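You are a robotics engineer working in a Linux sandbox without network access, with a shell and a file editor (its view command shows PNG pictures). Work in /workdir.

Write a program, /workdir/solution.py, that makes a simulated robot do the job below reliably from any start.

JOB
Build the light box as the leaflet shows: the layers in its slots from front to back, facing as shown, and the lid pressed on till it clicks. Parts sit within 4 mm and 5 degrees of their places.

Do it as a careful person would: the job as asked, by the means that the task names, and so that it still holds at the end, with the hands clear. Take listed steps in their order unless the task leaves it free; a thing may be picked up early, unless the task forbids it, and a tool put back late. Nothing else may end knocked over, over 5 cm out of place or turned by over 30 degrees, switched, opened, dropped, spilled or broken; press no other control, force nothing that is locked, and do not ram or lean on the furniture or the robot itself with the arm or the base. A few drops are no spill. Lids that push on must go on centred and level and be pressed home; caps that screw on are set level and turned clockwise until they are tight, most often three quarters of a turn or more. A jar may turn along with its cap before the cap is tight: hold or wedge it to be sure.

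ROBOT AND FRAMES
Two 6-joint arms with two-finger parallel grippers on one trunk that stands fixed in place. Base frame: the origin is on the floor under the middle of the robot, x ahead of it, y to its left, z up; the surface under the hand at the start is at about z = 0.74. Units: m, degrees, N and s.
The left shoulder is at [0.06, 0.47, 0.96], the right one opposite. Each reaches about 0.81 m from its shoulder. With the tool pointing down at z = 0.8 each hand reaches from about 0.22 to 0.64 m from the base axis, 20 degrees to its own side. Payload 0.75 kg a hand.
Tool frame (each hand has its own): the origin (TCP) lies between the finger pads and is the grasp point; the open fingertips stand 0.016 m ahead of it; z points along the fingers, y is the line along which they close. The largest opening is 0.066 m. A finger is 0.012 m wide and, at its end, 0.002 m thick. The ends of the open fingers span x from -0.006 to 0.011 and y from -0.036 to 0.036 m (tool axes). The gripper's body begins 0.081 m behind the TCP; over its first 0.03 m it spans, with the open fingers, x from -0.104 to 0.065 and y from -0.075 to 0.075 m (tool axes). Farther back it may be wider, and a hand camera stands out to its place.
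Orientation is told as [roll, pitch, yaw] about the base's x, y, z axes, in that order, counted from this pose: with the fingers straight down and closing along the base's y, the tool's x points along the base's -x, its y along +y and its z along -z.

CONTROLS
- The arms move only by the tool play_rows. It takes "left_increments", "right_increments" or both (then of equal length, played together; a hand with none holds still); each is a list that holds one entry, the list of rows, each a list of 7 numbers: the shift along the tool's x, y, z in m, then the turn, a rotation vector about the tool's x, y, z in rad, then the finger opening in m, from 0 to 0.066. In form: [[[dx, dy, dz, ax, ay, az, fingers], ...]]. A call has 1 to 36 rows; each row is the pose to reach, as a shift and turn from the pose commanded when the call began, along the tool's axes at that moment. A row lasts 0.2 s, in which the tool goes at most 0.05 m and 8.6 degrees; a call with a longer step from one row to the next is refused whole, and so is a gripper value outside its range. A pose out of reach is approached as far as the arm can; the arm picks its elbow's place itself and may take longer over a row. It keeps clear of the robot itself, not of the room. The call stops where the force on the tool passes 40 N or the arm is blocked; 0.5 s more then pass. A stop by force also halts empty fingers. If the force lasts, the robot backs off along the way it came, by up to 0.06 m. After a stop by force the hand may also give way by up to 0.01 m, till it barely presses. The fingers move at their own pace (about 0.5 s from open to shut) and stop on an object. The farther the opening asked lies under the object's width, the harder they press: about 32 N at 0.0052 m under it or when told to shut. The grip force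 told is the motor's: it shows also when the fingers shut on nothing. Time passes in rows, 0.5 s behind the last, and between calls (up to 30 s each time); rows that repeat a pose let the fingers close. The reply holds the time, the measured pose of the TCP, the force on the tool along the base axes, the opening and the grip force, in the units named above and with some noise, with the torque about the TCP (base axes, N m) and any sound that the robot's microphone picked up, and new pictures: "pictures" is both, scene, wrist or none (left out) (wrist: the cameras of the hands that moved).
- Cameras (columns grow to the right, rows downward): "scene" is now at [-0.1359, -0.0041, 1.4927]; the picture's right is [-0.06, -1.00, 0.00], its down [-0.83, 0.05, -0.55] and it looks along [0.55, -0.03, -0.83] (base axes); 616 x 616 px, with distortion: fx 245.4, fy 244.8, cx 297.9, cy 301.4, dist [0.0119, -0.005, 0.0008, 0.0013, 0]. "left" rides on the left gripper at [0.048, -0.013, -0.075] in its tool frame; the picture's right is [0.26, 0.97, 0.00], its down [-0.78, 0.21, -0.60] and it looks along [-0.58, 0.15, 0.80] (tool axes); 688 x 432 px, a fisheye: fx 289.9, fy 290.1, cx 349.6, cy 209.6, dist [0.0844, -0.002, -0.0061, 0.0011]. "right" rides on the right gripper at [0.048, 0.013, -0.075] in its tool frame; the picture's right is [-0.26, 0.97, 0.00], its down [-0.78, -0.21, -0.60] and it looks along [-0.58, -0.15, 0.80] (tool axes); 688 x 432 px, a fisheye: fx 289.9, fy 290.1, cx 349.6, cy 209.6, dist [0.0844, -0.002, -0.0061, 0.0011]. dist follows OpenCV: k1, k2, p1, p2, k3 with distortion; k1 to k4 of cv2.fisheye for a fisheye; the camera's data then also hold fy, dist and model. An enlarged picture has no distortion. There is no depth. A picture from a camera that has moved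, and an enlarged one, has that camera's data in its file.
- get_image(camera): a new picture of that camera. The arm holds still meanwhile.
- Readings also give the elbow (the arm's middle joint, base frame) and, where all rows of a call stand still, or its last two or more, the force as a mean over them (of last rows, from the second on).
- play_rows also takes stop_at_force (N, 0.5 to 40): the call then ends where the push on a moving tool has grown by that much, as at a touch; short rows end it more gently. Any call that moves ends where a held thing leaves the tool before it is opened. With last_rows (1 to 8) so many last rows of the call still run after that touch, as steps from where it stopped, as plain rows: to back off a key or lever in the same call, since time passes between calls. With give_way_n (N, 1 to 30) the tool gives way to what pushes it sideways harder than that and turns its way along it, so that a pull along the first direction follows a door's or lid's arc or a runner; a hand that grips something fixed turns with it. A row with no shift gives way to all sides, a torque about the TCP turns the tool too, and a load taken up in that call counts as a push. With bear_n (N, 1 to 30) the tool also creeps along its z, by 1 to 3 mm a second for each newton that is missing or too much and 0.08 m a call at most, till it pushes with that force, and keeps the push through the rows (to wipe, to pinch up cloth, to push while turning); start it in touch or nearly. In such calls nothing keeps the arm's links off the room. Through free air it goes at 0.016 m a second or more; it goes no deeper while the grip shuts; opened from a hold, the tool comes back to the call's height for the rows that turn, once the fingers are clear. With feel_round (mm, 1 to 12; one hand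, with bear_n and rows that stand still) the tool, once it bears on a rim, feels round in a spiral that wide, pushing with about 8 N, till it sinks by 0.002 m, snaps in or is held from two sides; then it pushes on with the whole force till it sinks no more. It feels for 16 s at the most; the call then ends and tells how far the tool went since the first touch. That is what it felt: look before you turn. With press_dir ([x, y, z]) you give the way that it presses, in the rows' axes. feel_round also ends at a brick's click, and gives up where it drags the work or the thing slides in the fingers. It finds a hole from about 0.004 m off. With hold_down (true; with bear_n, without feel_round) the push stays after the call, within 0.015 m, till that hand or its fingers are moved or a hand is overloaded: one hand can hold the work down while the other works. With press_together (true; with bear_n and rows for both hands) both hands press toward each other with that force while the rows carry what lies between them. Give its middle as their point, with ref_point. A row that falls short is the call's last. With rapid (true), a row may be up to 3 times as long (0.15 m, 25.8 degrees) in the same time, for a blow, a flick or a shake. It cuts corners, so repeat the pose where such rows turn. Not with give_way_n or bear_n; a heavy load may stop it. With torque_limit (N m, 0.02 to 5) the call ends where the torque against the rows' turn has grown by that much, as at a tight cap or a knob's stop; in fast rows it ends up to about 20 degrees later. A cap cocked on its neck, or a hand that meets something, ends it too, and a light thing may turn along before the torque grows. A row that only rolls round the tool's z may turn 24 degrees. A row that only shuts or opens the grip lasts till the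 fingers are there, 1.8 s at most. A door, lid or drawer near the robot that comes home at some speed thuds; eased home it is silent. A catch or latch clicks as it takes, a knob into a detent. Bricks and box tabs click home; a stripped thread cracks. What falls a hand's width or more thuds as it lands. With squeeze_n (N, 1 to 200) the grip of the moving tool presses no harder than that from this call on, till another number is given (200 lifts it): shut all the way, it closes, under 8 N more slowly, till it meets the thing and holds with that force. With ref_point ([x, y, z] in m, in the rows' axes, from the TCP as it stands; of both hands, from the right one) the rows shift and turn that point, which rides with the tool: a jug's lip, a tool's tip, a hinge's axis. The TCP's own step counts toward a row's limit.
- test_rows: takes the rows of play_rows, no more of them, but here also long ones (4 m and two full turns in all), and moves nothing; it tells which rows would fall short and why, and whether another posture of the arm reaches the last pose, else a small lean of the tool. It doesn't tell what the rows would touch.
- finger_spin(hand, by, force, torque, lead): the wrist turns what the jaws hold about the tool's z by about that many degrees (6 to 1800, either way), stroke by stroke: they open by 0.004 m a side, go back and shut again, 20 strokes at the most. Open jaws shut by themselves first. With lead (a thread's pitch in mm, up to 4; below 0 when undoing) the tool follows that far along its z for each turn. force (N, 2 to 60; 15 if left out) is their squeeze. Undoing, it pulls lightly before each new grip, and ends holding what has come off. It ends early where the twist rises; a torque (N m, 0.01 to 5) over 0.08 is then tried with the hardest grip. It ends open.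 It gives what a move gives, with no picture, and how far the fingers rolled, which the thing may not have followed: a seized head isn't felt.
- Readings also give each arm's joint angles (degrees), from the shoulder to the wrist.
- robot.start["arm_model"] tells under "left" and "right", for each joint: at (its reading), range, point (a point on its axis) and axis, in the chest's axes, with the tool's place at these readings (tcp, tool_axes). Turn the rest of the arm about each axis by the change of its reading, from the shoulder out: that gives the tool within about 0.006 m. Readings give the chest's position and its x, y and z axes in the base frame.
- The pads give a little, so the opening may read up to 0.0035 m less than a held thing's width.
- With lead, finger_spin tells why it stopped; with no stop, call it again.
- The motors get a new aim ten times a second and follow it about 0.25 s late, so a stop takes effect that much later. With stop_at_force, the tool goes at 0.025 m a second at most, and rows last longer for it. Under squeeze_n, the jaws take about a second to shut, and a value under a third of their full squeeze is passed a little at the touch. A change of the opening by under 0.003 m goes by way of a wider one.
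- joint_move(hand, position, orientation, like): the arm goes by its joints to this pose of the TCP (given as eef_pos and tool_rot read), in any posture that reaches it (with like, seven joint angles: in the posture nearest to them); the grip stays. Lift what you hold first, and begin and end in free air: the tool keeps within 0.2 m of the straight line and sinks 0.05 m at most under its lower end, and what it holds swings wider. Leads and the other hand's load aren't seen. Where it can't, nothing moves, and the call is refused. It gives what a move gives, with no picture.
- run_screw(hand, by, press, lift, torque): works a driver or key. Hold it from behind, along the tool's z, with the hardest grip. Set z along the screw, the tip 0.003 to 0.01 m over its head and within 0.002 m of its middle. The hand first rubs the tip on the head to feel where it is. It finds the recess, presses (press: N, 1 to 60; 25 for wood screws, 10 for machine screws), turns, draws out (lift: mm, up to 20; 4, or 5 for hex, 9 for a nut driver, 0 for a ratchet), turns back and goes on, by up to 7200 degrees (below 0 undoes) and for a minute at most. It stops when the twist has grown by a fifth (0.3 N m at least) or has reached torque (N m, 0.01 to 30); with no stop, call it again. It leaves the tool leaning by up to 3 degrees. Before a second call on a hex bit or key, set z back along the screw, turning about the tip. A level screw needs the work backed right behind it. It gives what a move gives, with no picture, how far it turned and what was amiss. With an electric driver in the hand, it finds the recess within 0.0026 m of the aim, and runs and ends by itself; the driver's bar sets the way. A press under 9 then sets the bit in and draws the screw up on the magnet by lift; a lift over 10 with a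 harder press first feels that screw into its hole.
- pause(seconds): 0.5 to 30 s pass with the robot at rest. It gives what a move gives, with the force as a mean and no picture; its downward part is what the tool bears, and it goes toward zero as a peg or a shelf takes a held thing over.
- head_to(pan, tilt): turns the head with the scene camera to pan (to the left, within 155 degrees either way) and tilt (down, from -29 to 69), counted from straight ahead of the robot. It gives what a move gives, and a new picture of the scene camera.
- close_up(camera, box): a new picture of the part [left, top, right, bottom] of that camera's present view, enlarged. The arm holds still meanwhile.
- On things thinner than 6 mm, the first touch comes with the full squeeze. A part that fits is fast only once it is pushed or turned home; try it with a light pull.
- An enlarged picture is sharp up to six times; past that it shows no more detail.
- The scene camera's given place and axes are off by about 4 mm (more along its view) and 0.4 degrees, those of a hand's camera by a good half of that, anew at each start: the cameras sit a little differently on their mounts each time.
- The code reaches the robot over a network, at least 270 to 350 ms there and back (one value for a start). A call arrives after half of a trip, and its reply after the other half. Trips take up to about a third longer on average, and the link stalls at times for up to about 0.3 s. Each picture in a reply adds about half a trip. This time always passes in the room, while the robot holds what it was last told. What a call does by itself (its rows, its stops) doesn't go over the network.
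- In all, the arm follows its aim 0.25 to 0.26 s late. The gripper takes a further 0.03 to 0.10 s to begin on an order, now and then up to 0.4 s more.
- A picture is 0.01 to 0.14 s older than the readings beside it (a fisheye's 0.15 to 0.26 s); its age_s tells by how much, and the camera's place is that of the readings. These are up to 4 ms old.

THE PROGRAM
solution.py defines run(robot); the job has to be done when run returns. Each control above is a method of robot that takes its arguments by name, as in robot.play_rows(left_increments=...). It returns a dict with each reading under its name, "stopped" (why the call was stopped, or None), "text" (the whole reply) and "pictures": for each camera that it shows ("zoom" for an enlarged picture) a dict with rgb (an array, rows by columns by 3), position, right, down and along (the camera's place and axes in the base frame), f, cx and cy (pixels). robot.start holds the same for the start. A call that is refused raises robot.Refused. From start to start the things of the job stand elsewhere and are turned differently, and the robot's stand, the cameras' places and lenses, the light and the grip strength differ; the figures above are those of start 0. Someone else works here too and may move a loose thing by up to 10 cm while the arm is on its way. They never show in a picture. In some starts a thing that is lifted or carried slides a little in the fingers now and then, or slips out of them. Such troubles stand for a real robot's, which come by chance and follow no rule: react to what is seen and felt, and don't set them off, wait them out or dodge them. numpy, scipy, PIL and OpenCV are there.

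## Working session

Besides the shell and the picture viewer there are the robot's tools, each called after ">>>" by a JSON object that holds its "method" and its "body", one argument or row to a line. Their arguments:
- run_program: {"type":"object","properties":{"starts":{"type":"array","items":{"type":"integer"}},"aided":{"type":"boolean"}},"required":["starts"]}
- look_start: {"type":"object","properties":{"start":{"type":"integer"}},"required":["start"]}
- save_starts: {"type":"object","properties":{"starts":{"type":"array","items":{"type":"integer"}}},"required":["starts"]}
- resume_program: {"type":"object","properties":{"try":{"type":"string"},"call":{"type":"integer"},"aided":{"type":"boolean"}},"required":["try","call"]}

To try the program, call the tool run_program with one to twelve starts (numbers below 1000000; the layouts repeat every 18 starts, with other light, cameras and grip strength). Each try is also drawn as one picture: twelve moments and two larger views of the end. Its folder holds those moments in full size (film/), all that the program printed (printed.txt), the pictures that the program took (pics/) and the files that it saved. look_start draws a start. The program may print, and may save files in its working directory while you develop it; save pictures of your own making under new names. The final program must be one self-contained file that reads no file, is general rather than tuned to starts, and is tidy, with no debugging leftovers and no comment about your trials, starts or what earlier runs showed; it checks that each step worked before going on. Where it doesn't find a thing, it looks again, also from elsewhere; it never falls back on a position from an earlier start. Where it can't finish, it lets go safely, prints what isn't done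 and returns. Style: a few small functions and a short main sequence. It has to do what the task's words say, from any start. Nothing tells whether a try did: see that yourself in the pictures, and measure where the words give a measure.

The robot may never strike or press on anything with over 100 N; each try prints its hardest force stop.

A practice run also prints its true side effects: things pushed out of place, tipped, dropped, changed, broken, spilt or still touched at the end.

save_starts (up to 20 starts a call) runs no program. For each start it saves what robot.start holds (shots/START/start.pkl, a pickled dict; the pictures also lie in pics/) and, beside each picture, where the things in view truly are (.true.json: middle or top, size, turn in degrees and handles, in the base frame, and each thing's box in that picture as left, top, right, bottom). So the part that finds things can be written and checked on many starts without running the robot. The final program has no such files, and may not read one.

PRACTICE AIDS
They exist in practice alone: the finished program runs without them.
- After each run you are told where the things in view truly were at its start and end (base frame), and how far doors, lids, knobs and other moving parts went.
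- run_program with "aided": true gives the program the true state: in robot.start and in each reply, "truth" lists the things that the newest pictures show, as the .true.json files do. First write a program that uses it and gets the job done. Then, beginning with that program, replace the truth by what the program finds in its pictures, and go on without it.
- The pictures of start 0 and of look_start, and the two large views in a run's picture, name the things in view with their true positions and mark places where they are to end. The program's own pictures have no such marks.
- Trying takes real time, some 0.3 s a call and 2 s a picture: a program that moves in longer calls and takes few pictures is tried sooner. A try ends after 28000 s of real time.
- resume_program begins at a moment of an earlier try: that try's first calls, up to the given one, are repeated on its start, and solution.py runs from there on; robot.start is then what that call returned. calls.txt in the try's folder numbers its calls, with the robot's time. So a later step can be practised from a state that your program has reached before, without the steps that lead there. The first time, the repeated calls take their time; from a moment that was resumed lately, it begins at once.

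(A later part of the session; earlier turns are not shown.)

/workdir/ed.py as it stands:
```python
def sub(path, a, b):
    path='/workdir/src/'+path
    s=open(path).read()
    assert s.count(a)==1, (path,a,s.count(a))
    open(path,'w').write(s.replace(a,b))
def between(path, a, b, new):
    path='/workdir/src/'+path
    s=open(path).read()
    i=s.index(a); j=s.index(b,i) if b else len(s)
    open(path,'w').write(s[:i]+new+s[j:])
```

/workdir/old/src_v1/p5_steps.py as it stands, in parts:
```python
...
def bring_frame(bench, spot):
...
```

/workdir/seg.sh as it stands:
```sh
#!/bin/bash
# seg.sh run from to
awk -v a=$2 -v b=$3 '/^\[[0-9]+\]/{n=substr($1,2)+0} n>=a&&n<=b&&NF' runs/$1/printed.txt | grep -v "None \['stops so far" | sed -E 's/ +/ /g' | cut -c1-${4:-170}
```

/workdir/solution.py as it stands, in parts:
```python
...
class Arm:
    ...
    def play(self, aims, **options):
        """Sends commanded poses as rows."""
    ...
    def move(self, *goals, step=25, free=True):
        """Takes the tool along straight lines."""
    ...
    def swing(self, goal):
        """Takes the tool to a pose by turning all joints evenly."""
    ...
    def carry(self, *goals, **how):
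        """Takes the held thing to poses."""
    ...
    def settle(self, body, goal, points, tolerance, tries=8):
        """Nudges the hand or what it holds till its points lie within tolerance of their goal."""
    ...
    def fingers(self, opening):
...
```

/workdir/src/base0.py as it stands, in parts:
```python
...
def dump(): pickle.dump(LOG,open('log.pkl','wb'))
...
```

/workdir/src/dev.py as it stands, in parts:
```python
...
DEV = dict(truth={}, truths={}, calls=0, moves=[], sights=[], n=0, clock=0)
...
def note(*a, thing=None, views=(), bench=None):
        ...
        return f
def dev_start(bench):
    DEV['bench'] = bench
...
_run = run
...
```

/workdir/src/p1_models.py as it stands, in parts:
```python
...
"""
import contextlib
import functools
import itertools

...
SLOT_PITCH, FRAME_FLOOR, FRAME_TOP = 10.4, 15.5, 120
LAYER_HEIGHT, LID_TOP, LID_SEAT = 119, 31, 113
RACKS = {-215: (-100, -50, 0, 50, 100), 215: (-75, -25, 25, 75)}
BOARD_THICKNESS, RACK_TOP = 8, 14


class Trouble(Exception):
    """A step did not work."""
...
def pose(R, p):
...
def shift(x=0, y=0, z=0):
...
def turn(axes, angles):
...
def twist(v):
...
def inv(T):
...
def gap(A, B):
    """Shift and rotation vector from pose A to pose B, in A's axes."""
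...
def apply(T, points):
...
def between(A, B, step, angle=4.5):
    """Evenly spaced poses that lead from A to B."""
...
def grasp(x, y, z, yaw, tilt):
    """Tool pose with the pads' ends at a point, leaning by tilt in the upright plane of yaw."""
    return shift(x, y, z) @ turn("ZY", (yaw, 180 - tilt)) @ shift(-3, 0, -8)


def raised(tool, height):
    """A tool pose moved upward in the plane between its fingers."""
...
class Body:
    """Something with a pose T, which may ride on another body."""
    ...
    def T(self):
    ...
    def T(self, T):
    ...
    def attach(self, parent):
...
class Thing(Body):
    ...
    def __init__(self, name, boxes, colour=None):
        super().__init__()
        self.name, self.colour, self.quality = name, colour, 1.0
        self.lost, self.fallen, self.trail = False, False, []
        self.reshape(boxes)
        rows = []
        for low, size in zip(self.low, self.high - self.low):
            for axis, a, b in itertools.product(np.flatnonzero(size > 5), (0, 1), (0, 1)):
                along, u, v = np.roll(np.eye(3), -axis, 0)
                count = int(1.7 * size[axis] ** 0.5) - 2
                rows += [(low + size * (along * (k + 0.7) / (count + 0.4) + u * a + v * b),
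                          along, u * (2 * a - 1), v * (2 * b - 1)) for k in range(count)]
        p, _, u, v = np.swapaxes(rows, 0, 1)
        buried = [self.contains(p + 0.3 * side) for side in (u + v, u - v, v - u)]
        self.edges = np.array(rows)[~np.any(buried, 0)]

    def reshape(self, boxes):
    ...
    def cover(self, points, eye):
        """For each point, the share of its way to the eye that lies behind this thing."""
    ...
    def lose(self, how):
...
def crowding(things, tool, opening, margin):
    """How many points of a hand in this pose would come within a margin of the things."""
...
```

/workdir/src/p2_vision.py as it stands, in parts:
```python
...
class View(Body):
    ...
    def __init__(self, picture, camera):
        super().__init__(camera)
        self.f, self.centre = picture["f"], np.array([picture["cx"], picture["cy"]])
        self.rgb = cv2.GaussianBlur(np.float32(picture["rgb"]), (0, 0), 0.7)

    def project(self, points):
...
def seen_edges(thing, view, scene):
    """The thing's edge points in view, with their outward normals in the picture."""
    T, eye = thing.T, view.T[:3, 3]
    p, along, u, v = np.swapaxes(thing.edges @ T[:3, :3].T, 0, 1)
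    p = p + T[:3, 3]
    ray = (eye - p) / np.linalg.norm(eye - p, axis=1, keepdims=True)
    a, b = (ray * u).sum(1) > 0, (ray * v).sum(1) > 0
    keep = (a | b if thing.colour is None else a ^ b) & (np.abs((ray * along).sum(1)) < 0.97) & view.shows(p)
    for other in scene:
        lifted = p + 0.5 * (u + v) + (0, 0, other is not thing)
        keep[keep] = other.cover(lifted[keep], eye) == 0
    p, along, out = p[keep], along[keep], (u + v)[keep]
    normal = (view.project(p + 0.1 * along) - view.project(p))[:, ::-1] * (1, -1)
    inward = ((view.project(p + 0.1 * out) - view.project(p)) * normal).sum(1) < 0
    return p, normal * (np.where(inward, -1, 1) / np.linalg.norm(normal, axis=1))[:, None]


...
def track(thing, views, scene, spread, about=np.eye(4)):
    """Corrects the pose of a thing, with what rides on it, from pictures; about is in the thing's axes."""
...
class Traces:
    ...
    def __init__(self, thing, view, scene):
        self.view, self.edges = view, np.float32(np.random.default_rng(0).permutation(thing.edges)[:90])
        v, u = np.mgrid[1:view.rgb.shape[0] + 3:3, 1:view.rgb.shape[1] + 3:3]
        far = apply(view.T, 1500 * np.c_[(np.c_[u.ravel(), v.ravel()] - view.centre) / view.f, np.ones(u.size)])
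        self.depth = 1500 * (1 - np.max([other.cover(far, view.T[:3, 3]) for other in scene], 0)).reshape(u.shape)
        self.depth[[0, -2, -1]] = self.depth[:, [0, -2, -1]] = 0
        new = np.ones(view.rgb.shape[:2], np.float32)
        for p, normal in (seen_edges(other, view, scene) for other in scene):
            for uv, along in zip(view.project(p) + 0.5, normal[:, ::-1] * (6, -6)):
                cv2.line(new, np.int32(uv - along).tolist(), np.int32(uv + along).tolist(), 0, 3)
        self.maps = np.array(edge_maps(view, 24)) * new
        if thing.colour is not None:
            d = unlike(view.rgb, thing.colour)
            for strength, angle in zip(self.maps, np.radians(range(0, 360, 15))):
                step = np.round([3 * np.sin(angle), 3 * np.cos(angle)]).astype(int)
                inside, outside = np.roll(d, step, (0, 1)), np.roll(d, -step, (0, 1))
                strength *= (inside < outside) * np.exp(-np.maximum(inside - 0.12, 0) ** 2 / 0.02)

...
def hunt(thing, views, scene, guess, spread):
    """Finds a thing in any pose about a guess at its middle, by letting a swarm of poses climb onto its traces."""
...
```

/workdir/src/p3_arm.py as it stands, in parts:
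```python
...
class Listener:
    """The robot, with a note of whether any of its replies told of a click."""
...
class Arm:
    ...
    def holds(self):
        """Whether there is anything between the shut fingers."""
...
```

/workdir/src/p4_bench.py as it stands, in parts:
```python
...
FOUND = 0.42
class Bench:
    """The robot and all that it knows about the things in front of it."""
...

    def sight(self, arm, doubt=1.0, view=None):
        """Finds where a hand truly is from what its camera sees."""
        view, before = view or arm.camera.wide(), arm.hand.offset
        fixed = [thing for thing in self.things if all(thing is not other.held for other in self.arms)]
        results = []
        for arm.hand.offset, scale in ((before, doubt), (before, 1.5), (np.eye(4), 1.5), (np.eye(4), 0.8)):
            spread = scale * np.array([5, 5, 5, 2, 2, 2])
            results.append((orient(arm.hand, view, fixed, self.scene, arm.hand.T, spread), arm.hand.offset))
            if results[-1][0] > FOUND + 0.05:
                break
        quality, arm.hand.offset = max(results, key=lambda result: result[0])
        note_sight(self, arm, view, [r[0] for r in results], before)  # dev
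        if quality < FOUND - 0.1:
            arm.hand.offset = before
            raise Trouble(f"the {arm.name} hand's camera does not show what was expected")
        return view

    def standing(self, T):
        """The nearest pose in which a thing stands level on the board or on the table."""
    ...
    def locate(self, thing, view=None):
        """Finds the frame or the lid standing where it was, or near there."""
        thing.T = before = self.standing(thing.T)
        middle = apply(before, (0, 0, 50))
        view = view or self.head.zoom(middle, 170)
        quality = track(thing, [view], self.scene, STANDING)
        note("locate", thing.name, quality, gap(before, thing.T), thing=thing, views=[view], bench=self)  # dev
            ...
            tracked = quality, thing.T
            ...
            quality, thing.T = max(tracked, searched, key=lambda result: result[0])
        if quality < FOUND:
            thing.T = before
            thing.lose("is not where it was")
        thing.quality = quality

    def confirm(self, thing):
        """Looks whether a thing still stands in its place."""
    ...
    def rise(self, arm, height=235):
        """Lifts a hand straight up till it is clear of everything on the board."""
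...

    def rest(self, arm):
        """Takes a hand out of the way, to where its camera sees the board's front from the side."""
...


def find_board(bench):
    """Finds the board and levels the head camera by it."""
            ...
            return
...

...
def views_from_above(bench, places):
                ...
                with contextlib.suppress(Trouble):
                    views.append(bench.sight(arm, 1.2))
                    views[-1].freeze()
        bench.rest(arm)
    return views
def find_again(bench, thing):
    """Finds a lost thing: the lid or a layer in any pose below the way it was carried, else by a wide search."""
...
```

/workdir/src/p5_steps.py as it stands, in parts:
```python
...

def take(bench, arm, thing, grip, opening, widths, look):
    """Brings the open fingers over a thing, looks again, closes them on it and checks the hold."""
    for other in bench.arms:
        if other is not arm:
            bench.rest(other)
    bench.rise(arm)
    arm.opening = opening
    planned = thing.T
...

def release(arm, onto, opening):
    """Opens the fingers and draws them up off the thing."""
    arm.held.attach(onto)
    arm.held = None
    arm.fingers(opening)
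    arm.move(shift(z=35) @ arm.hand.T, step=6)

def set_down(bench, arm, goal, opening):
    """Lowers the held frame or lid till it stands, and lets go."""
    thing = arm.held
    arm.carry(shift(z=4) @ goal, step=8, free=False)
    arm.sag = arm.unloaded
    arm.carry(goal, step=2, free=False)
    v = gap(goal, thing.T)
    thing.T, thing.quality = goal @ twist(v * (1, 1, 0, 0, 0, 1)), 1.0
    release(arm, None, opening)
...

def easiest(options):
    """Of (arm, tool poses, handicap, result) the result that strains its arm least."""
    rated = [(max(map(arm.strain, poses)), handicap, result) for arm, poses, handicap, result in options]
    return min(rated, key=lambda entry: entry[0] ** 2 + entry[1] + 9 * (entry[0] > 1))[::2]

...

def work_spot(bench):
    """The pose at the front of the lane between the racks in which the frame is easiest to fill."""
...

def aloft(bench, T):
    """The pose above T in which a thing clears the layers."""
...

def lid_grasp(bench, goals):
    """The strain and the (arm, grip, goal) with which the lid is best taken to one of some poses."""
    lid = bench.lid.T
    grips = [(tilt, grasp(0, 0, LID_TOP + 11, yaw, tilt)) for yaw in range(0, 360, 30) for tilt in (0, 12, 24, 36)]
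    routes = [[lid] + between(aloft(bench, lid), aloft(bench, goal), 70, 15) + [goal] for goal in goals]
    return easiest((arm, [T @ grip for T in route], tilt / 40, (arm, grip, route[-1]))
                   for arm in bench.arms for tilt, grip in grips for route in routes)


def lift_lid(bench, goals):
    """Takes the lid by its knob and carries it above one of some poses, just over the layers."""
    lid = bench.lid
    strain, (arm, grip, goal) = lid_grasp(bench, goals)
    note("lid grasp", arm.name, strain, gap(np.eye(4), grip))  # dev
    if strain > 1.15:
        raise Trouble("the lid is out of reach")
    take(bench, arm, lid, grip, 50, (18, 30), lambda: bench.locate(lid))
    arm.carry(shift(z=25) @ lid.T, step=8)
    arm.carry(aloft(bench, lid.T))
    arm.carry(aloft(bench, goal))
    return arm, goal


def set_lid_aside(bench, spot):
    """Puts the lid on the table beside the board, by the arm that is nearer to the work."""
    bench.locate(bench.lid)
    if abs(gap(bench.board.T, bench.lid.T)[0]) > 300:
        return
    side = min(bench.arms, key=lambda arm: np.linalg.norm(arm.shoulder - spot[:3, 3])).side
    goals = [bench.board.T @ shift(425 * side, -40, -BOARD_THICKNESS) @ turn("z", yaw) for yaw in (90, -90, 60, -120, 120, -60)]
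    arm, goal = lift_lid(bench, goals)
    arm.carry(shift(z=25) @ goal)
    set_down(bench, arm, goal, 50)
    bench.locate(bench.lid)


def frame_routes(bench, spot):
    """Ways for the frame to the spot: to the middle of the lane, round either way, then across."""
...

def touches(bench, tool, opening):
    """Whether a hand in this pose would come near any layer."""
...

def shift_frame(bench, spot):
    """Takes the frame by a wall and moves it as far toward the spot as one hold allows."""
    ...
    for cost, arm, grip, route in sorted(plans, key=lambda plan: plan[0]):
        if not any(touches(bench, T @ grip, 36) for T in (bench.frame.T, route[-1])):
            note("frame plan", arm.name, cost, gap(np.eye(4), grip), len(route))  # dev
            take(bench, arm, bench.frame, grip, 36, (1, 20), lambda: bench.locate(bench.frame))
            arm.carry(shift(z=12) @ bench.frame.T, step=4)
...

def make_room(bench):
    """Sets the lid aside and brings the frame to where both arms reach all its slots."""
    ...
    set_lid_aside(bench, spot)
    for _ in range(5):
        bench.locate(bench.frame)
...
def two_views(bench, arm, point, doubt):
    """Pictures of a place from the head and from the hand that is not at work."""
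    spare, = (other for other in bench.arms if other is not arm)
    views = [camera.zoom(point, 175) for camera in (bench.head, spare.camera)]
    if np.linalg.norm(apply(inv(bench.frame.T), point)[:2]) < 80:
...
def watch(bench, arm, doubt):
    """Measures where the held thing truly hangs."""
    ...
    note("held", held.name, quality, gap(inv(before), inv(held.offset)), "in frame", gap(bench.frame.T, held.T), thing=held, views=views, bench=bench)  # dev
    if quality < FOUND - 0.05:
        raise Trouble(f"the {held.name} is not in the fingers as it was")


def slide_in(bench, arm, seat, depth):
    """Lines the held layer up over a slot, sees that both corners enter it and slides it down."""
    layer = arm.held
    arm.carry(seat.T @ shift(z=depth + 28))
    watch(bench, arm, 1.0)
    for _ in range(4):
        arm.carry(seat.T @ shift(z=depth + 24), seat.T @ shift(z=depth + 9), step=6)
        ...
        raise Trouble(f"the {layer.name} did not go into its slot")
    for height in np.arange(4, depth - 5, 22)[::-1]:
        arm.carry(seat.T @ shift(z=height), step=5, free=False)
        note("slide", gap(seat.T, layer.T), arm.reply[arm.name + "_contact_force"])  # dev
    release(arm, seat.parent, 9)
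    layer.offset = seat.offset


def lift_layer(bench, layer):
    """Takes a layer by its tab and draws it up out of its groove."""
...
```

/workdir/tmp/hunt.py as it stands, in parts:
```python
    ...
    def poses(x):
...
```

```bash
cd /workdir && python3 - <<'E'
from ed import *
sub('p1_models.py','import contextlib\n','import contextlib\nimport copy\n')
sub('p1_models.py','        self.edges = np.array(rows)[~np.any(buried, 0)]\n','        self.edges = self.outline = np.array(rows)[~np.any(buried, 0)]\n')
sub('p2_vision.py','''        self.rgb = cv2.GaussianBlur(np.float32(picture["rgb"]), (0, 0), 0.7)
''','''        self.rgb, self.foreground = cv2.GaussianBlur(np.float32(picture["rgb"]), (0, 0), 0.7), []

    def freeze(self, hand):
        """Keeps the picture's pose, and that of the hand which took it, when the hand moves on."""
        self.foreground = [copy.copy(hand)]
        for body in [self] + self.foreground:
            body.attach(None)
        return self
''')
sub('p2_vision.py','    for other in scene:\n        lifted','    for other in scene + view.foreground:\n        lifted')
sub('p2_vision.py','''        self.depth = 1500 * (1 - np.max([other.cover(far, view.T[:3, 3]) for other in scene], 0)).reshape(u.shape)
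''','''        cover = np.max([other.cover(far, view.T[:3, 3]) for other in scene + view.foreground], 0)
        self.depth = 1500 * (1 - cover.reshape(u.shape))
''')
sub('p4_bench.py','''                    views.append(bench.sight(arm, 1.2))
                    views[-1].freeze()
''','''                    views.append(bench.sight(arm, 1.2).freeze(arm.hand))
''')
between('p5_steps.py','def take(','def release(','''def take(bench, arm, thing, grip, opening, widths):
    """Brings the open fingers over a thing, looks again, closes them on it and checks the hold."""
    for other in bench.arms:
        if other is not arm:
            bench.rest(other)
    bench.rise(arm)
    arm.opening = opening
    planned = thing.T
    arm.swing(raised(planned @ grip, max(60, 200 - gap(bench.board.T, planned @ grip)[2])))
    for height, doubt in ((35, 1.0), (12, 0.5)):
        bench.confirm(thing)
        if np.abs(gap(planned, thing.T)).max() > 12:
            raise Trouble(f"the {thing.name} has been moved")
        bench.sight(arm, doubt)
        arm.move(raised(thing.T @ grip, height), step=12)
    arm.settle(arm.hand, thing.T @ grip, [PADS], (1.5, 1.5, 1.5))
    arm.fingers(0)
    note("took", thing.name, arm.width, gap(thing.T @ grip, arm.hand.T), thing=thing)  # dev
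    thing.attach(arm.hand)
    arm.held, arm.grip, arm.origin, arm.unloaded = thing, grip, thing.T, arm.sag.copy()
    if not (arm.holds() and widths[0] < arm.width < widths[1]):
        release(arm, None, opening)
        thing.lose("was missed by the fingers")


''')
sub('p1_models.py','shift(-3, 0, -8)','inv(shift(*PADS))')
sub('p1_models.py','BOARD_THICKNESS, RACK_TOP = 8, 14\n','BOARD_THICKNESS, RACK_TOP = 8, 14\nPADS = (3, 0, 8)\n')
sub('p5_steps.py','''    arm.held.attach(onto)
    arm.held = None
''','''    arm.held.attach(onto)
    arm.held.trail, arm.held = [], None
''')
sub('p5_steps.py','    arm.move(shift(z=35) @ arm.hand.T, step=6)','    arm.move(raised(arm.hand.T, 35), step=6)')
sub('p5_steps.py','thing.T, thing.quality = goal @ twist(v * (1, 1, 0, 0, 0, 1)), 1.0','thing.T, thing.quality, thing.fallen = goal @ twist(v * (1, 1, 0, 0, 0, 1)), 1.0, False')
between('p5_steps.py','def aloft(','def lid_grasp(','')
sub('p5_steps.py','def easiest(','''def aloft(bench, thing, T):
    """The pose above T in which a thing clears the layers."""
    lowest = apply(inv(bench.board.T) @ T, thing.outline[:, 0])[:, 2].min()
    return shift(z=152 - lowest) @ T


def fly(bench, arm, goal):
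    """Draws the held thing straight up and carries it above a pose."""
    thing = arm.held
    up = aloft(bench, thing, thing.T)
    if up[2, 3] > thing.T[2, 3] + 25:
        arm.carry(shift(z=25) @ thing.T, step=5, free=False)
    arm.carry(up)
    arm.carry(*(aloft(bench, thing, T) for T in between(up, aloft(bench, thing, goal), 24, 4.4)))


def easiest(''')
sub('p5_steps.py','def work_spot(','''def rim_grasp(bench, layer, frame_pose):
    """The same for a fallen layer, which may be taken anywhere along its top, clear of the other things."""
    seat, others = frame_pose @ layer.seat, [thing for thing in bench.things if thing is not layer]
    stations = (layer.T, aloft(bench, layer, layer.T), seat @ shift(z=20), seat @ shift(z=130))
    spots = [(layer.tab, 109), (layer.tab, 114)] + [(x, 97) for x in range(-60, 61, 15) if abs(x - layer.tab) > 12]
    options = []
    for (x, z), yaw, tilt in itertools.product(spots, (0, 180), range(-70, 71, 10)):
        grip = grasp(x, 0, z, yaw, tilt)
        crowd = sum(crowding(others, raised(layer.T @ grip, height), 18, 2.5) for height in (0, 15))
        handicap = crowd / 10 + abs(z - 109) / 40 + (tilt / 70) ** 2 + 2 * (1 + (layer.T @ grip)[2, 2])
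        options += [(arm, [T @ grip for T in stations], handicap, (arm, grip)) for arm in bench.arms if crowd < 20]
    return easiest(options)


def work_spot(''')
sub('p5_steps.py','''    return min(rated, key=lambda entry: entry[0] ** 2 + entry[1] + 9 * (entry[0] > 1))[::2]''',
'''    if not rated:
        raise Trouble("there is no room for the fingers")
    return min(rated, key=lambda entry: entry[0] ** 2 + entry[1] + 9 * (entry[0] > 1))[::2]''')
between('p5_steps.py','def lid_grasp(','def frame_routes(','''def lid_grasp(bench, goals):
    """The strain and the (arm, grip, goal) with which the lid is best taken to one of some poses."""
    lid = bench.lid
    grips = [(tilt, grasp(0, 0, LID_TOP + 11, yaw, tilt)) for yaw in range(0, 360, 30) for tilt in (0, 12, 24, 36)]
    others = [bench.board, bench.frame] + bench.layers
    grips = [(tilt, grip) for tilt, grip in grips if not crowding(others, lid.T @ grip, 50, 2)]
    routes = [[lid.T] + between(aloft(bench, lid, lid.T), aloft(bench, lid, goal), 70, 15) + [goal] for goal in goals]
    return easiest((arm, [T @ grip for T in route], tilt / 40, (arm, grip, route[-1]))
                   for arm in bench.arms for tilt, grip in grips for route in routes)


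def lift_lid(bench, goals):
    """Takes the lid by its knob and carries it above one of some poses, just over the layers."""
    strain, (arm, grip, goal) = lid_grasp(bench, goals)
    note("lid grasp", arm.name, strain, gap(np.eye(4), grip))  # dev
    if strain > 1.15:
        raise Trouble("the lid is out of reach")
    take(bench, arm, bench.lid, grip, 50, (18, 30))
    fly(bench, arm, goal)
    return arm, goal


def set_lid_aside(bench):
    """Puts the lid on the table beside the board, by the arm that is nearer to the work."""
    bench.confirm(bench.lid)
    if abs(gap(bench.board.T, bench.lid.T)[0]) > 360:
        return
    side = min(bench.arms, key=lambda arm: np.linalg.norm(arm.shoulder - work_spot(bench)[:3, 3])).side
    place = bench.board.T @ shift(425 * side, -40, -BOARD_THICKNESS)
    arm, goal = lift_lid(bench, [place @ turn("z", yaw) for yaw in (90, -90, 60, -120, 120, -60)])
    set_down(bench, arm, goal, 50)
    bench.locate(bench.lid)


''')
sub('p5_steps.py','''    thing = arm.held
    arm.carry(shift(z=4) @ goal, step=8, free=False)
''','''    thing = arm.held
    if thing.T[2, 3] > goal[2, 3] + 40:
        arm.carry(shift(z=25) @ goal)
    arm.carry(shift(z=4) @ goal, step=8, free=False)
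''')
between('p5_steps.py','def touches(','def shift_frame(','')
sub('p5_steps.py','touches(bench, T @ grip, 36)','crowding(bench.layers + [bench.lid], T @ grip, 36, 6)')
sub('p5_steps.py',', (1, 20), lambda: bench.locate(bench.frame))',', (1, 20))')
between('p5_steps.py','def make_room(','    for _ in range(5):','''def bring_frame(bench):
    """Brings the frame to where both arms reach all its slots."""
    spot = work_spot(bench)
    note("spot", gap(bench.board.T, spot))  # dev
''')
sub('p5_steps.py','''    if quality < FOUND - 0.05:
        raise Trouble(f"the {held.name} is not in the fingers as it was")
''','''    if quality < FOUND:
        expected, middle = held.T, shift(*held.edges[:, 0].mean(0))
        if not arm.holds() or hunt(held, views, bench.scene, expected @ middle, (20, 10, 15, 8, 25, 8)) < FOUND - 0.05:
            held.T = expected
            raise Trouble(f"the {held.name} is not in the fingers as it was")
''')
sub('p5_steps.py','''    arm.carry(seat.T @ shift(z=depth + 28))
    watch(bench, arm, 1.0)
''','''    fly(bench, arm, seat.T)
    watch(bench, arm, 1.0)
''')
sub('p5_steps.py','''    for height in np.arange(4, depth - 5, 22)[::-1]:
''','''    lowest = 4 + 1.5 * max(0, 109 - apply(arm.grip, PADS)[2])
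    for height in np.arange(lowest, depth - 5, 22)[::-1]:
''')
sub('p5_steps.py','    layer.offset = seat.offset\n','    layer.offset, layer.fallen = seat.offset, False\n')
between('p5_steps.py','def lift_layer(',None,'''def take_layer(bench, layer):
    """Takes a layer with the arm that reaches both it and its slot, unless an arm holds it already."""
    for arm in bench.arms:
        if arm.held is layer:
            return arm
    plan, opening = (rim_grasp, 18) if layer.fallen else (layer_grasp, 26)
    strain, (arm, grip) = plan(bench, layer, bench.frame.T)
    if strain > 1.15 and not layer.fallen:
        bring_frame(bench)
        strain, (arm, grip) = plan(bench, layer, bench.frame.T)
    note("=== layer", layer.name, arm.name, strain, apply(grip, PADS), grip[:3, 2] * 100, grip[1, 1])  # dev
    if strain > 1.15:
        raise Trouble(f"the {layer.name} is out of reach")
    take(bench, arm, layer, grip, opening, (0, 6))
    return arm


def insert(layer, bench):
    """Puts a layer into its slot, unless it has fallen in by itself, and checks the height of its tab."""
    seat, arm = Body(bench.frame, layer.seat), bench.arms[0]
    if np.abs(gap(seat.T @ shift(z=90), layer.T @ shift(z=90))).max() > 3.5:
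        arm = take_layer(bench, layer)
        slide_in(bench, arm, seat, FRAME_TOP - FRAME_FLOOR)
    layer.parent, layer.offset, layer.edges = bench.frame, layer.seat, layer.tab_outline
    views = two_views(bench, arm, apply(bench.frame.T, (0, 0, 100)), 0.3)
    quality = track(layer, views, bench.scene, (1, 0.5, 3, 0.1, 0.3, 0.2))
    note("seated", layer.name, quality, gap(layer.seat, layer.offset), thing=layer, views=views, bench=bench)  # dev
    height, layer.offset = gap(layer.seat, layer.offset)[2], layer.seat
    if quality < FOUND or height > 2.5:
        layer.lose("is not seated")


LID_CORNERS = np.array(list(itertools.product((-80, 80), (-52, 52), [0])))


def lid_height(bench):
    """How high the lid's highest corner stands over the frame's foot."""
    return apply(inv(bench.frame.T) @ bench.lid.T, LID_CORNERS)[:, 2].max()


def set_lid_on(bench):
    """Lowers the lid, centred and level, over the frame's rim."""
    lid, frame = bench.lid, bench.frame
    bench.confirm(lid)
    arm, _ = lift_lid(bench, [frame.T @ shift(z=LID_SEAT)])
    watch(bench, arm, 1.0)
    arm.settle(lid, frame.T @ shift(z=FRAME_TOP + 19), LID_CORNERS, (1.5, 1.5, 3))
    bench.robot.clicked = False
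    for _ in range(6):
        arm.settle(lid, frame.T @ shift(z=FRAME_TOP + 5), LID_CORNERS, (1, 1, 2))
        watch(bench, arm, 0.4)
        arm.settle(lid, frame.T @ shift(z=FRAME_TOP + 2), LID_CORNERS, (0.8, 0.8, 1.5))
        for height in (FRAME_TOP - 2, LID_SEAT, LID_SEAT - 2):
            arm.carry(frame.T @ shift(z=height), step=2, free=False)
        watch(bench, arm, 0.4)
        if bench.robot.clicked or lid_height(bench) < FRAME_TOP - 2:
            return arm
    raise Trouble("the lid did not go over the frame's rim")


def press_lid(bench, arm):
    """Presses the held lid down, harder and harder till it clicks, then eases off and lets go."""
    def press(force):
        arm.play([arm.aim] * 8, bear_n=force, press_dir=(-arm.hand.T[2, :3]).tolist())
        note("press", force, gap(bench.frame.T, bench.lid.T), arm.reply[arm.name + "_contact_force"])  # dev

    for force in (16, 22, 30):
        if not bench.robot.clicked:
            press(force)
    press(1)
    bench.lid.T = bench.frame.T @ shift(z=LID_SEAT)
    release(arm, bench.frame, 50)


def close_lid(bench):
    """Puts the lid on and checks that it has clicked and sits on the frame."""
    lid = bench.lid
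    bench.rest(*bench.arms)
    if not (bench.robot.clicked and lid.parent is bench.frame):
        press_lid(bench, set_lid_on(bench))
        bench.rest(*bench.arms)
    views = two_views(bench, bench.arms[0], apply(bench.frame.T, (0, 0, 100)), 1.0)
    quality = track(lid, views, bench.scene, (1, 1, 3, 1, 1, 0.5))
    note("closed", quality, lid_height(bench), gap(bench.frame.T, lid.T), thing=lid, views=views, bench=bench)  # dev
    if not bench.robot.clicked:
        lid.lose("did not click")
    if quality < FOUND or lid_height(bench) > FRAME_TOP - 2:
        raise Trouble("the lid has clicked but does not seem to sit level")


# ---------------------------------------------------------------- the job

def put_back(bench, arm):
    """Sets the held thing down: the frame where it is, the lid where it was, a layer in its groove."""
    thing = arm.held
    if thing is bench.frame:
        set_down(bench, arm, bench.standing(thing.T), 36)
    elif thing is not bench.lid:
        slide_in(bench, arm, Body(bench.board, thing.groove), RACK_TOP)
    elif bench.robot.clicked and np.abs(gap(bench.frame.T @ shift(z=LID_SEAT), thing.T)).max() < 10:
        press_lid(bench, arm)
    else:
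        fly(bench, arm, arm.origin)
        set_down(bench, arm, arm.origin, 50)


def free_hand(bench, arm, keep=()):
    """Empties a hand, unless it still holds one of the things to keep, and takes it out of the way."""
    if arm.held and not arm.holds():
        arm.held.attach(None)
        arm.held.lost, arm.held = True, None
    if arm.held in keep:
        return
    if arm.held:
        put_back(bench, arm)
    arm.fingers(max(arm.opening, min(arm.width + 6, 66)))
    bench.rest(arm)


def recover(bench):
    """Frees the hands and finds again what was lost."""
    for arm in bench.arms:
        free_hand(bench, arm, bench.layers)
    with contextlib.suppress(Trouble):
        bench.locate(bench.frame)
    for thing in bench.things:
        if thing.lost:
            find_again(bench, thing)


def attempt(bench, step):
    """Tries a step a few times and tells whether it worked."""
    for again in range(5):
        try:
            if again and step is not survey:
                recover(bench)
            step(bench)
            return True
        except (Trouble, bench.robot.Refused) as trouble:
            print("Trouble:", trouble)
    return False


def stand_back(bench):
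    """Leaves both hands empty and clear of the work."""
    for arm in bench.arms:
        with contextlib.suppress(Trouble, bench.robot.Refused):
            free_hand(bench, arm)
        with contextlib.suppress(Trouble, bench.robot.Refused):
            if arm.held:
                release(arm, None, 40)
                bench.rest(arm)


def run(robot):
    bench = Bench(Listener(robot))
    dev_start(bench)  # dev
    if not attempt(bench, survey):
        print("Nothing is done: the parts were not found.")
        return
    steps = [("set the lid aside", set_lid_aside), ("bring the frame into reach", bring_frame)]
    steps += [(f"insert the {layer.name}", functools.partial(insert, layer)) for layer in bench.layers]
    steps += [("press the lid on", close_lid)]
    while steps and attempt(bench, steps[0][1]):
        steps.pop(0)
    stand_back(bench)
    print("Not done: " + ", ".join(name for name, _ in steps) if steps else "The light box is built.")
''')
between('p4_bench.py','    def rest(','def find_board(','''    def rest(self, *arms):
        """Takes hands out of the way, to where their cameras see the board's front from the side."""
        for arm in arms:
            goal = self.board.T @ grasp(305 * arm.side, -200, 270, 90 + 76 * arm.side, 25)
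            if np.abs(gap(goal, arm.hand.T)).max() > 25:
                self.rise(arm)
                arm.opening = 66
                arm.hand.offset = arm.offset_at_rest
                arm.swing(goal)


''')
sub('p5_steps.py','''    for other in bench.arms:
        if other is not arm:
            bench.rest(other)
    bench.rise(arm)
''','''    bench.rest(bench.spare(arm))
    bench.rise(arm)
''')
sub('p5_steps.py','    spare, = (other for other in bench.arms if other is not arm)\n','    spare = bench.spare(arm)\n')
sub('p4_bench.py','    def sight(','''    def spare(self, arm):
        return self.arms[arm is self.arms[0]]

    def sight(''')
sub('p4_bench.py','        thing.quality = quality\n','        thing.quality, thing.lost = quality, False\n')
sub('dev.py','def dev_start(bench):','''def _hunt(bench, thing, views, guess, spread):
    os.makedirs('hunt', exist_ok=True)
    pickle.dump(dict(name=thing.name, poses={t.name: t.T for t in bench.things}, tabs=[l.name for l in bench.layers if l.edges is l.tab_outline], guess=guess, spread=spread, truth=dict(DEV['truth']),
        views=[dict(rgb=np.uint8(v.rgb + 0.5), f=v.f, centre=v.centre, T=v.T, hands=[h.T for h in v.foreground]) for v in views]), open('hunt/%04d.pkl' % DEV['calls'], 'wb'))
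DEV['hunt'] = _hunt
def dev_start(bench):''')
E
cat > exp/drop2.py <<'E'
_take = take
def experiment(robot):
    rng = np.random.default_rng(int(abs(robot.start['left_eef_pos'][0] * 1e4 + robot.start['right_eef_pos'][1] * 1e7 + robot.start['pictures']['scene']['f'] * 100)))
    done = set()
    def take(bench, arm, thing, *a):
        DEV['drop'] = None
        _take(bench, arm, thing, *a)
        key = thing.name, bench.layers[-1].parent is bench.frame
        if key not in done and rng.uniform() < 0.45:
            DEV['drop'] = rng.uniform(2, 8) if rng.uniform() < 0.7 else rng.uniform(8, 16)
        done.add(key)
    globals()['take'] = take
    _run(robot)
E
./build.sh dev exp/drop2.py; python3 -m pyflakes solution.py 2>&1 | head
```

```text
1408 solution.py
python3.13: No module named pyflakes
```

>>> {"method": "run_program", "body": {
  "starts": [109,114,117],
  "aided": true
}}

```text
start 109: the program ran to its end; ended at 794 s after 468 calls; force stops 1, the hardest at 40 N; side effects: none; picture: runs/017_start109/film.png
truly, at the start (base frame, m): oak light box frame middle [0.492, 0.11, 0.808], turned -90.0 degrees; clear front pane middle [0.431, 0.325, 0.807], turned -90.0 degrees; black card layer middle [0.506, -0.105, 0.807], turned -90.0 degrees; blue card layer middle [0.531, 0.325, 0.807], turned -90.0 degrees; purple card layer middle [0.407, -0.105, 0.807], turned -90.0 degrees; pink card layer middle [0.332, 0.325, 0.807], turned -90.0 degrees; orange card layer middle [0.482, 0.325, 0.807], turned -90.0 degrees; yellow card layer middle [0.457, -0.105, 0.807], turned -90.0 degrees; white diffuser sheet middle [0.356, -0.105, 0.807], turned -90.0 degrees; green lamp panel middle [0.38, 0.325, 0.808], turned -90.0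 degrees; oak light box lid middle [0.343, 0.11, 0.773], turned -90.0 degrees; card layer board middle [0.43, 0.11, 0.751], turned -90.0 degrees; light box leaflet middle [0.741, 0.102, 0.873], turned -79.0 degrees
truly, at the end (base frame, m): oak light box frame middle [0.352, 0.077, 0.808], turned -89.0 degrees; clear front pane middle [0.311, 0.076, 0.823], turned -89.0 degrees; black card layer middle [0.322, 0.077, 0.823], turned -89.0 degrees; blue card layer middle [0.331, 0.077, 0.823], turned -89.0 degrees; purple card layer middle [0.342, 0.077, 0.823], turned -89.0 degrees; pink card layer middle [0.33, 0.337, 0.764], turned -90.0 degrees; orange card layer middle [0.479, 0.326, 0.807], turned -90.0 degrees; yellow card layer middle [0.458, -0.105, 0.807], turned -90.0 degrees; white diffuser sheet middle [0.358, -0.105, 0.807], turned -90.0 degrees; green lamp panel middle [0.425, 0.378, 0.764], turned -81.0 degrees; oak light box lid middle [0.395, 0.543, 0.765], turned 0.0 degrees

start 114: the program ran to its end; ended at 103 s after 85 calls; force stops 0; side effects: none; picture: runs/017_start114/film.png
truly, at the start (base frame, m): oak light box frame middle [0.492, 0.06, 0.808], turned -90.0 degrees; clear front pane middle [0.432, 0.275, 0.807], turned -90.0 degrees; black card layer middle [0.506, -0.155, 0.807], turned -90.0 degrees; blue card layer middle [0.532, 0.275, 0.807], turned -90.0 degrees; purple card layer middle [0.407, -0.155, 0.807], turned -90.0 degrees; pink card layer middle [0.332, 0.275, 0.807], turned -90.0 degrees; orange card layer middle [0.482, 0.275, 0.807], turned -90.0 degrees; yellow card layer middle [0.456, -0.155, 0.807], turned -90.0 degrees; white diffuser sheet middle [0.356, -0.155, 0.807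], turned -90.0 degrees; green lamp panel middle [0.38, 0.275, 0.808], turned -90.0 degrees; oak light box lid middle [0.343, 0.06, 0.773], turned -90.0 degrees; card layer board middle [0.43, 0.06, 0.751], turned -90.0 degrees; light box leaflet middle [0.723, 0.169, 0.873], turned -84.0 degrees
truly, at the end (base frame, m): oak light box frame middle [0.492, 0.06, 0.808], turned -90.0 degrees; clear front pane middle [0.432, 0.275, 0.807], turned -90.0 degrees; black card layer middle [0.506, -0.155, 0.807], turned -90.0 degrees; blue card layer middle [0.532, 0.275, 0.807], turned -90.0 degrees; purple card layer middle [0.407, -0.155, 0.807], turned -90.0 degrees; pink card layer middle [0.332, 0.275, 0.807], turned -90.0 degrees; orange card layer middle [0.482, 0.275, 0.807], turned -90.0 degrees; yellow card layer middle [0.456, -0.155, 0.807], turned -90.0 degrees; white diffuser sheet middle [0.356, -0.155, 0.807], turned -90.0 degrees; green lamp panel middle [0.38, 0.275, 0.808], turned -90.0 degrees; oak light box lid middle [0.343, 0.06, 0.773], turned -90.0 degrees

start 117: the program ran to its end; ended at 259 s after 102 calls; force stops 0; side effects: none; picture: runs/017_start117/film.png
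truly, at the start (base frame, m): oak light box frame middle [0.492, 0.06, 0.808], turned -90.0 degrees; clear front pane middle [0.432, 0.275, 0.807], turned -90.0 degrees; black card layer middle [0.506, -0.155, 0.807], turned -90.0 degrees; blue card layer middle [0.532, 0.275, 0.807], turned -90.0 degrees; purple card layer middle [0.407, -0.155, 0.807], turned -90.0 degrees; pink card layer middle [0.332, 0.275, 0.807], turned -90.0 degrees; orange card layer middle [0.482, 0.275, 0.807], turned -90.0 degrees; yellow card layer middle [0.456, -0.155, 0.807], turned -90.0 degrees; white diffuser sheet middle [0.356, -0.155, 0.807], turned -90.0 degrees; green lamp panel middle [0.38, 0.275, 0.808], turned -90.0 degrees; oak light box lid middle [0.343, 0.06, 0.773], turned -90.0 degrees; card layer board middle [0.43, 0.06, 0.751], turned -90.0 degrees
truly, at the end (base frame, m): oak light box frame middle [0.492, 0.06, 0.808], turned -90.0 degrees; clear front pane middle [0.43, 0.275, 0.807], turned -90.0 degrees; black card layer middle [0.506, -0.155, 0.807], turned -90.0 degrees; blue card layer middle [0.532, 0.275, 0.807], turned -90.0 degrees; purple card layer middle [0.407, -0.155, 0.807], turned -90.0 degrees; pink card layer middle [0.33, 0.276, 0.807], turned -90.0 degrees; orange card layer middle [0.482, 0.275, 0.807], turned -90.0 degrees; yellow card layer middle [0.456, -0.155, 0.807], turned -90.0 degrees; white diffuser sheet middle [0.356, -0.155, 0.807], turned -90.0 degrees; green lamp panel middle [0.379, 0.275, 0.807], turned -90.0 degrees; oak light box lid middle [0.298, 0.083, 0.773], turned -23.0 degrees
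```

```bash
cd /workdir; cat > rec.sh <<'E'
#!/bin/bash
for d in runs/$1*; do echo "== $d"; grep -E "!! (DROP|play_rows [^N])|^Trouble|^Not done|^The light|Error|\] (hunt|fallen|closed)" $d/printed.txt | sed -E 's/(hunt [a-z ]+ [^ ]+)( [0-9.\/-]+ [0-9.\/-]+)( [0-9.\/-]+)+/\1\2/; s/  +/ /g' | cut -c1-${2:-150} | uniq -c | sed 's/^ *1 //'; done
E
chmod +x rec.sh; ./rec.sh 017; grep -v "^ *$" runs/017_start114/printed.txt | head -22 | cut -c1-170
```

```text
== runs/017_start109
[113] !! DROP black layer 1 5 [ 28.1 -113.5 153.2]
Trouble: the black layer slipped out of the fingers
[135] hunt black layer 0.01/0.22 0.28/0.70 0.27/0.68 | est-true [-0.6 5.9 4.1] yaw -88.6 -89.0 tilt 0
[135] fallen black layer [ 33.8 -110.3 15.5 0.7 -0. 1.2]
[214] !! DROP pink layer 1 11 [-213.4 -101.9 152.4]
Trouble: the pink layer slipped out of the fingers
[240] hunt pink layer -0.01/0.16 0.87/0.86 0.87/0.86 | est-true [-1.1 6. 3.7] yaw -86.8 -87.0 tilt 24
[240] fallen pink layer [-200.9 -91. 13.7 -22.9 -0.6 3. ]
      4 Trouble: the pink layer did not go into its slot
[435] hunt pink layer 0.22/0.79 0.22/0.79 0.22/0.78 | est-true [-0.6 7.9 2.7] yaw -90.2 -90.0 tilt 21
[456] hunt pink layer -0.00/0.27 0.03/0.45 0.03/0.44 | est-true [-1.5 6.1 4.4] yaw -86.9 -87.0 tilt 19
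[460] hunt pink layer 0.01/0.78 0.03/0.39 0.01/0.53 | est-true [-47.3 -26.7 54.1] yaw -100.2 -96.0 tilt 5
[462] !! play_rows stopped in row 9 (left hand): the force on the tool passed its limit at 40 N (the readings are from after the stop); the commanded 
Not done: insert the pink layer, insert the orange layer, insert the yellow layer, insert the white diffuser, insert the green lamp panel, press the l
== runs/017_start114
      5 Trouble: the board with its nine layers was not found
== runs/017_start117
[35] !! DROP lid 8 21 [ -1.2 -88.9 150.9]
Trouble: the lid slipped out of the fingers
[64] hunt lid -0.22/0.11 1.11/0.01 1.37/0.02 | est-true [-156.9 403.5 223.7] yaw -149.1 -23.0 tilt 180
[64] fallen lid [-417.1 -278.7 275.1 127.8 -78.9 23.8]
Trouble: the lid is not where it was
[94] hunt lid 0.28/0.30 0.72/0.60 0.71/0.59 | est-true [ 0.3 9.2 -4.5] yaw 157.0 -23.0 tilt 180
[94] fallen lid [ -22.6 -135.3 50.9 -99.3 150.1 0.7]
      3 Trouble: there is no room for the fingers
Not done: set the lid aside, bring the frame into reach, insert the clear pane, insert the black layer, insert the blue layer, insert the purple layer
[4] choose board [0.6, 0.47, 0.55, 0.6, 0.42, 0.34, 0.43, 0.34] | est-true [-0.7  1.6  5.8] yaw -89.9 -90.0 tilt 0
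[7] layers [0.6 0.9 0.9 0.9 0.9 0.8 0.9 0.4 0.9]
[9] choose board [0.59, 0.45, 0.59, 0.38, 0.35, 0.37, 0.38, 0.34] | est-true [-1.2  1.5  5.7] yaw -89.9 -90.0 tilt 0
[12] layers [0.7 0.9 0.9 0.9 0.9 0.8 0.9 0.4 0.9]
[14] choose board [0.6, 0.6, 0.47, 0.45, 0.41, 0.4, 0.35, 0.36] | est-true [-0.2  2.1  6.1] yaw -90.0 -90.0 tilt 0
[17] layers [0.7 0.9 0.9 0.9 0.9 0.8 0.9 0.4 0.9]
Trouble: the board with its nine layers was not found
[21] choose board [0.6, 0.47, 0.6, 0.44, 0.41, 0.42, 0.35, 0.35] | est-true [-0.4  1.6  5.8] yaw -89.8 -90.0 tilt 0
[24] layers [0.6 0.9 0.9 0.9 0.9 0.8 0.9 0.4 0.9]
[26] choose board [0.59, 0.45, 0.6, 0.37, 0.37, 0.38, 0.39, 0.34] | est-true [-1.1  1.4  5.6] yaw -89.9 -90.0 tilt 0
[29] layers [0.7 0.9 0.9 0.9 0.9 0.8 0.9 0.4 0.9]
[31] choose board [0.6, 0.6, 0.48, 0.41, 0.6, 0.34, 0.39, 0.36] | est-true [-0.3  2.   6.3] yaw -90.0 -90.0 tilt 0
[34] layers [0.6 0.9 0.9 0.9 0.9 0.8 0.9 0.4 0.9]
Trouble: the board with its nine layers was not found
[38] choose board [0.59, 0.46, 0.46, 0.54, 0.41, 0.42, 0.35, 0.35] | est-true [-0.3  1.6  5.3] yaw -89.9 -90.0 tilt 0
[41] layers [0.7 0.9 0.9 0.9 0.9 0.8 0.9 0.4 0.9]
[43] choose board [0.59, 0.46, 0.59, 0.38, 0.37, 0.38, 0.4, 0.34] | est-true [-1.2  1.4  5.6] yaw -89.9 -90.0 tilt 0
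[46] layers [0.7 0.9 0.9 0.9 0.9 0.8 0.9 0.4 0.9]
[48] choose board [0.6, 0.6, 0.47, 0.41, 0.44, 0.35, 0.43, 0.35] | est-true [-0.   1.9  5.9] yaw -89.9 -90.0 tilt 0
[51] layers [0.6 0.9 0.9 0.9 0.9 0.8 0.9 0.4 0.9]
Trouble: the board with its nine layers was not found
[55] choose board [0.61, 0.47, 0.61, 0.56, 0.45, 0.42, 0.35, 0.34] | est-true [-0.9  1.8  6.2] yaw -89.9 -90.0 tilt 0
```

```bash
cd /workdir && python3 mont.py tmp/a.jpg 3 0.7 runs/017_start114/ov/0007_layers[02].jpg runs/017_start114/pics/000_right.png 2>&1 | tail -1; ./seg.sh 017_start109 240 300 200 | grep -vE "choose|locate|sight" | head -24
```

```text
[240] hunt pink layer -0.01/0.16 0.87/0.86 0.87/0.86 0.86/0.85 0.88/0.87 0.87/0.86 0.66/0.69 0.48/0.59 0.32/0.61 0.87/0.86 0.87/0.86 | est-true [-1.1 6. 3.7] yaw -86.8 -87.0 tilt 24
[240] fallen pink layer [-200.9 -91. 13.7 -22.9 -0.6 3. ]
[240] snapshot insert
[240] === layer pink layer left 0 [-45. 0. 114.] [ 0. 0. -100.] 1.0
[246] settle 1 [0.5 1. 0.3]
[247] took pink layer 5.3 [-0.7 1.4 1.1 -0.3 -0. 0.2] | est-true [-1.1 6. 3.7] yaw -86.8 -87.0 tilt 24
[248] !! width pink layer 5.3 2.3
[252] held pink layer 0.88 [ 4.3 -4.4 2. 1. 2.1 0.6] in frame [ 8.9 3.7 154.6 0.3 -2. 0.2] | est-true [-2.2 6. 4.1] yaw -88.4 -88.0 tilt 2
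[255] held pink layer 0.9 [-0.2 0.7 -0. 0. 0.1 -0.2] in frame [ -1.2 1.8 128.9 0.1 0. 0.1] | est-true [-2.2 6. 3.4] yaw -88.4 -88.0 tilt 1
[256] settle 1 [0.1 0.6 0.2]
[260] settle 4 [1.2 1.4 1.3]
[263] held pink layer 0.86 [ 0.3 0. 0. -1. -0.8 -0.1] in frame [ 6.7 0.3 122.2 0.2 -0.9 -0.2] | est-true [-2.6 5.2 3.7] yaw -88.8 -89.0 tilt 1
[263] entered [-62.2 0.5 105.6 75.7 0.1 107.7]
[267] held pink layer 0.91 [ 0. 0.4 0. 1.1 -0.2 0.1] in frame [ -3.3 3.6 127.5 0.9 0.7 0.6] | est-true [-2.3 5.7 4.1] yaw -88.0 -88.0 tilt 1
[270] settle 3 [1. 0.7 2.8]
[270] settle 0 [1. 0.7 1.3]
[273] held pink layer 0.88 [ 0.2 -0.1 0.2 -1.4 -1. 0.1] in frame [ 2.5 0.5 121.7 -0.3 -0.5 0.1] | est-true [-1.9 5.1 4.4] yaw -88.5 -89.0 tilt 1
[273] entered [-66.5 0.5 105.7 71.5 0.6 106.8]
[277] held pink layer 0.91 [-0.2 0. -0.4 1.4 -0.2 -0.1] in frame [ -2.9 3.5 126.3 1.3 0.5 -0.4] | est-true [-2.8 5.6 3.8] yaw -88.9 -89.0 tilt 1
[278] settle 1 [0.4 0.9 0.7]
[279] settle 1 [1.3 1.2 0.3]
[282] held pink layer 0.87 [ 0.4 -0.3 0.3 -0.9 -0.1 -0. ] in frame [ 6.6 1.4 121.7 -0.1 -1.3 0.1] | est-true [-2.1 5.9 4.2] yaw -88.6 -89.0 tilt 1
[282] entered [-62.4 1.3 104.6 75.6 1.5 107.8]
[286] held pink layer 0.9 [-0.2 0.2 -0.4 0.8 -0.1 -0. ] in frame [ -0.8 4.7 128.3 1. -0.1 0.6] | est-true [-2.1 5.3 3.8] yaw -88.0 -88.0 tilt 0
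```

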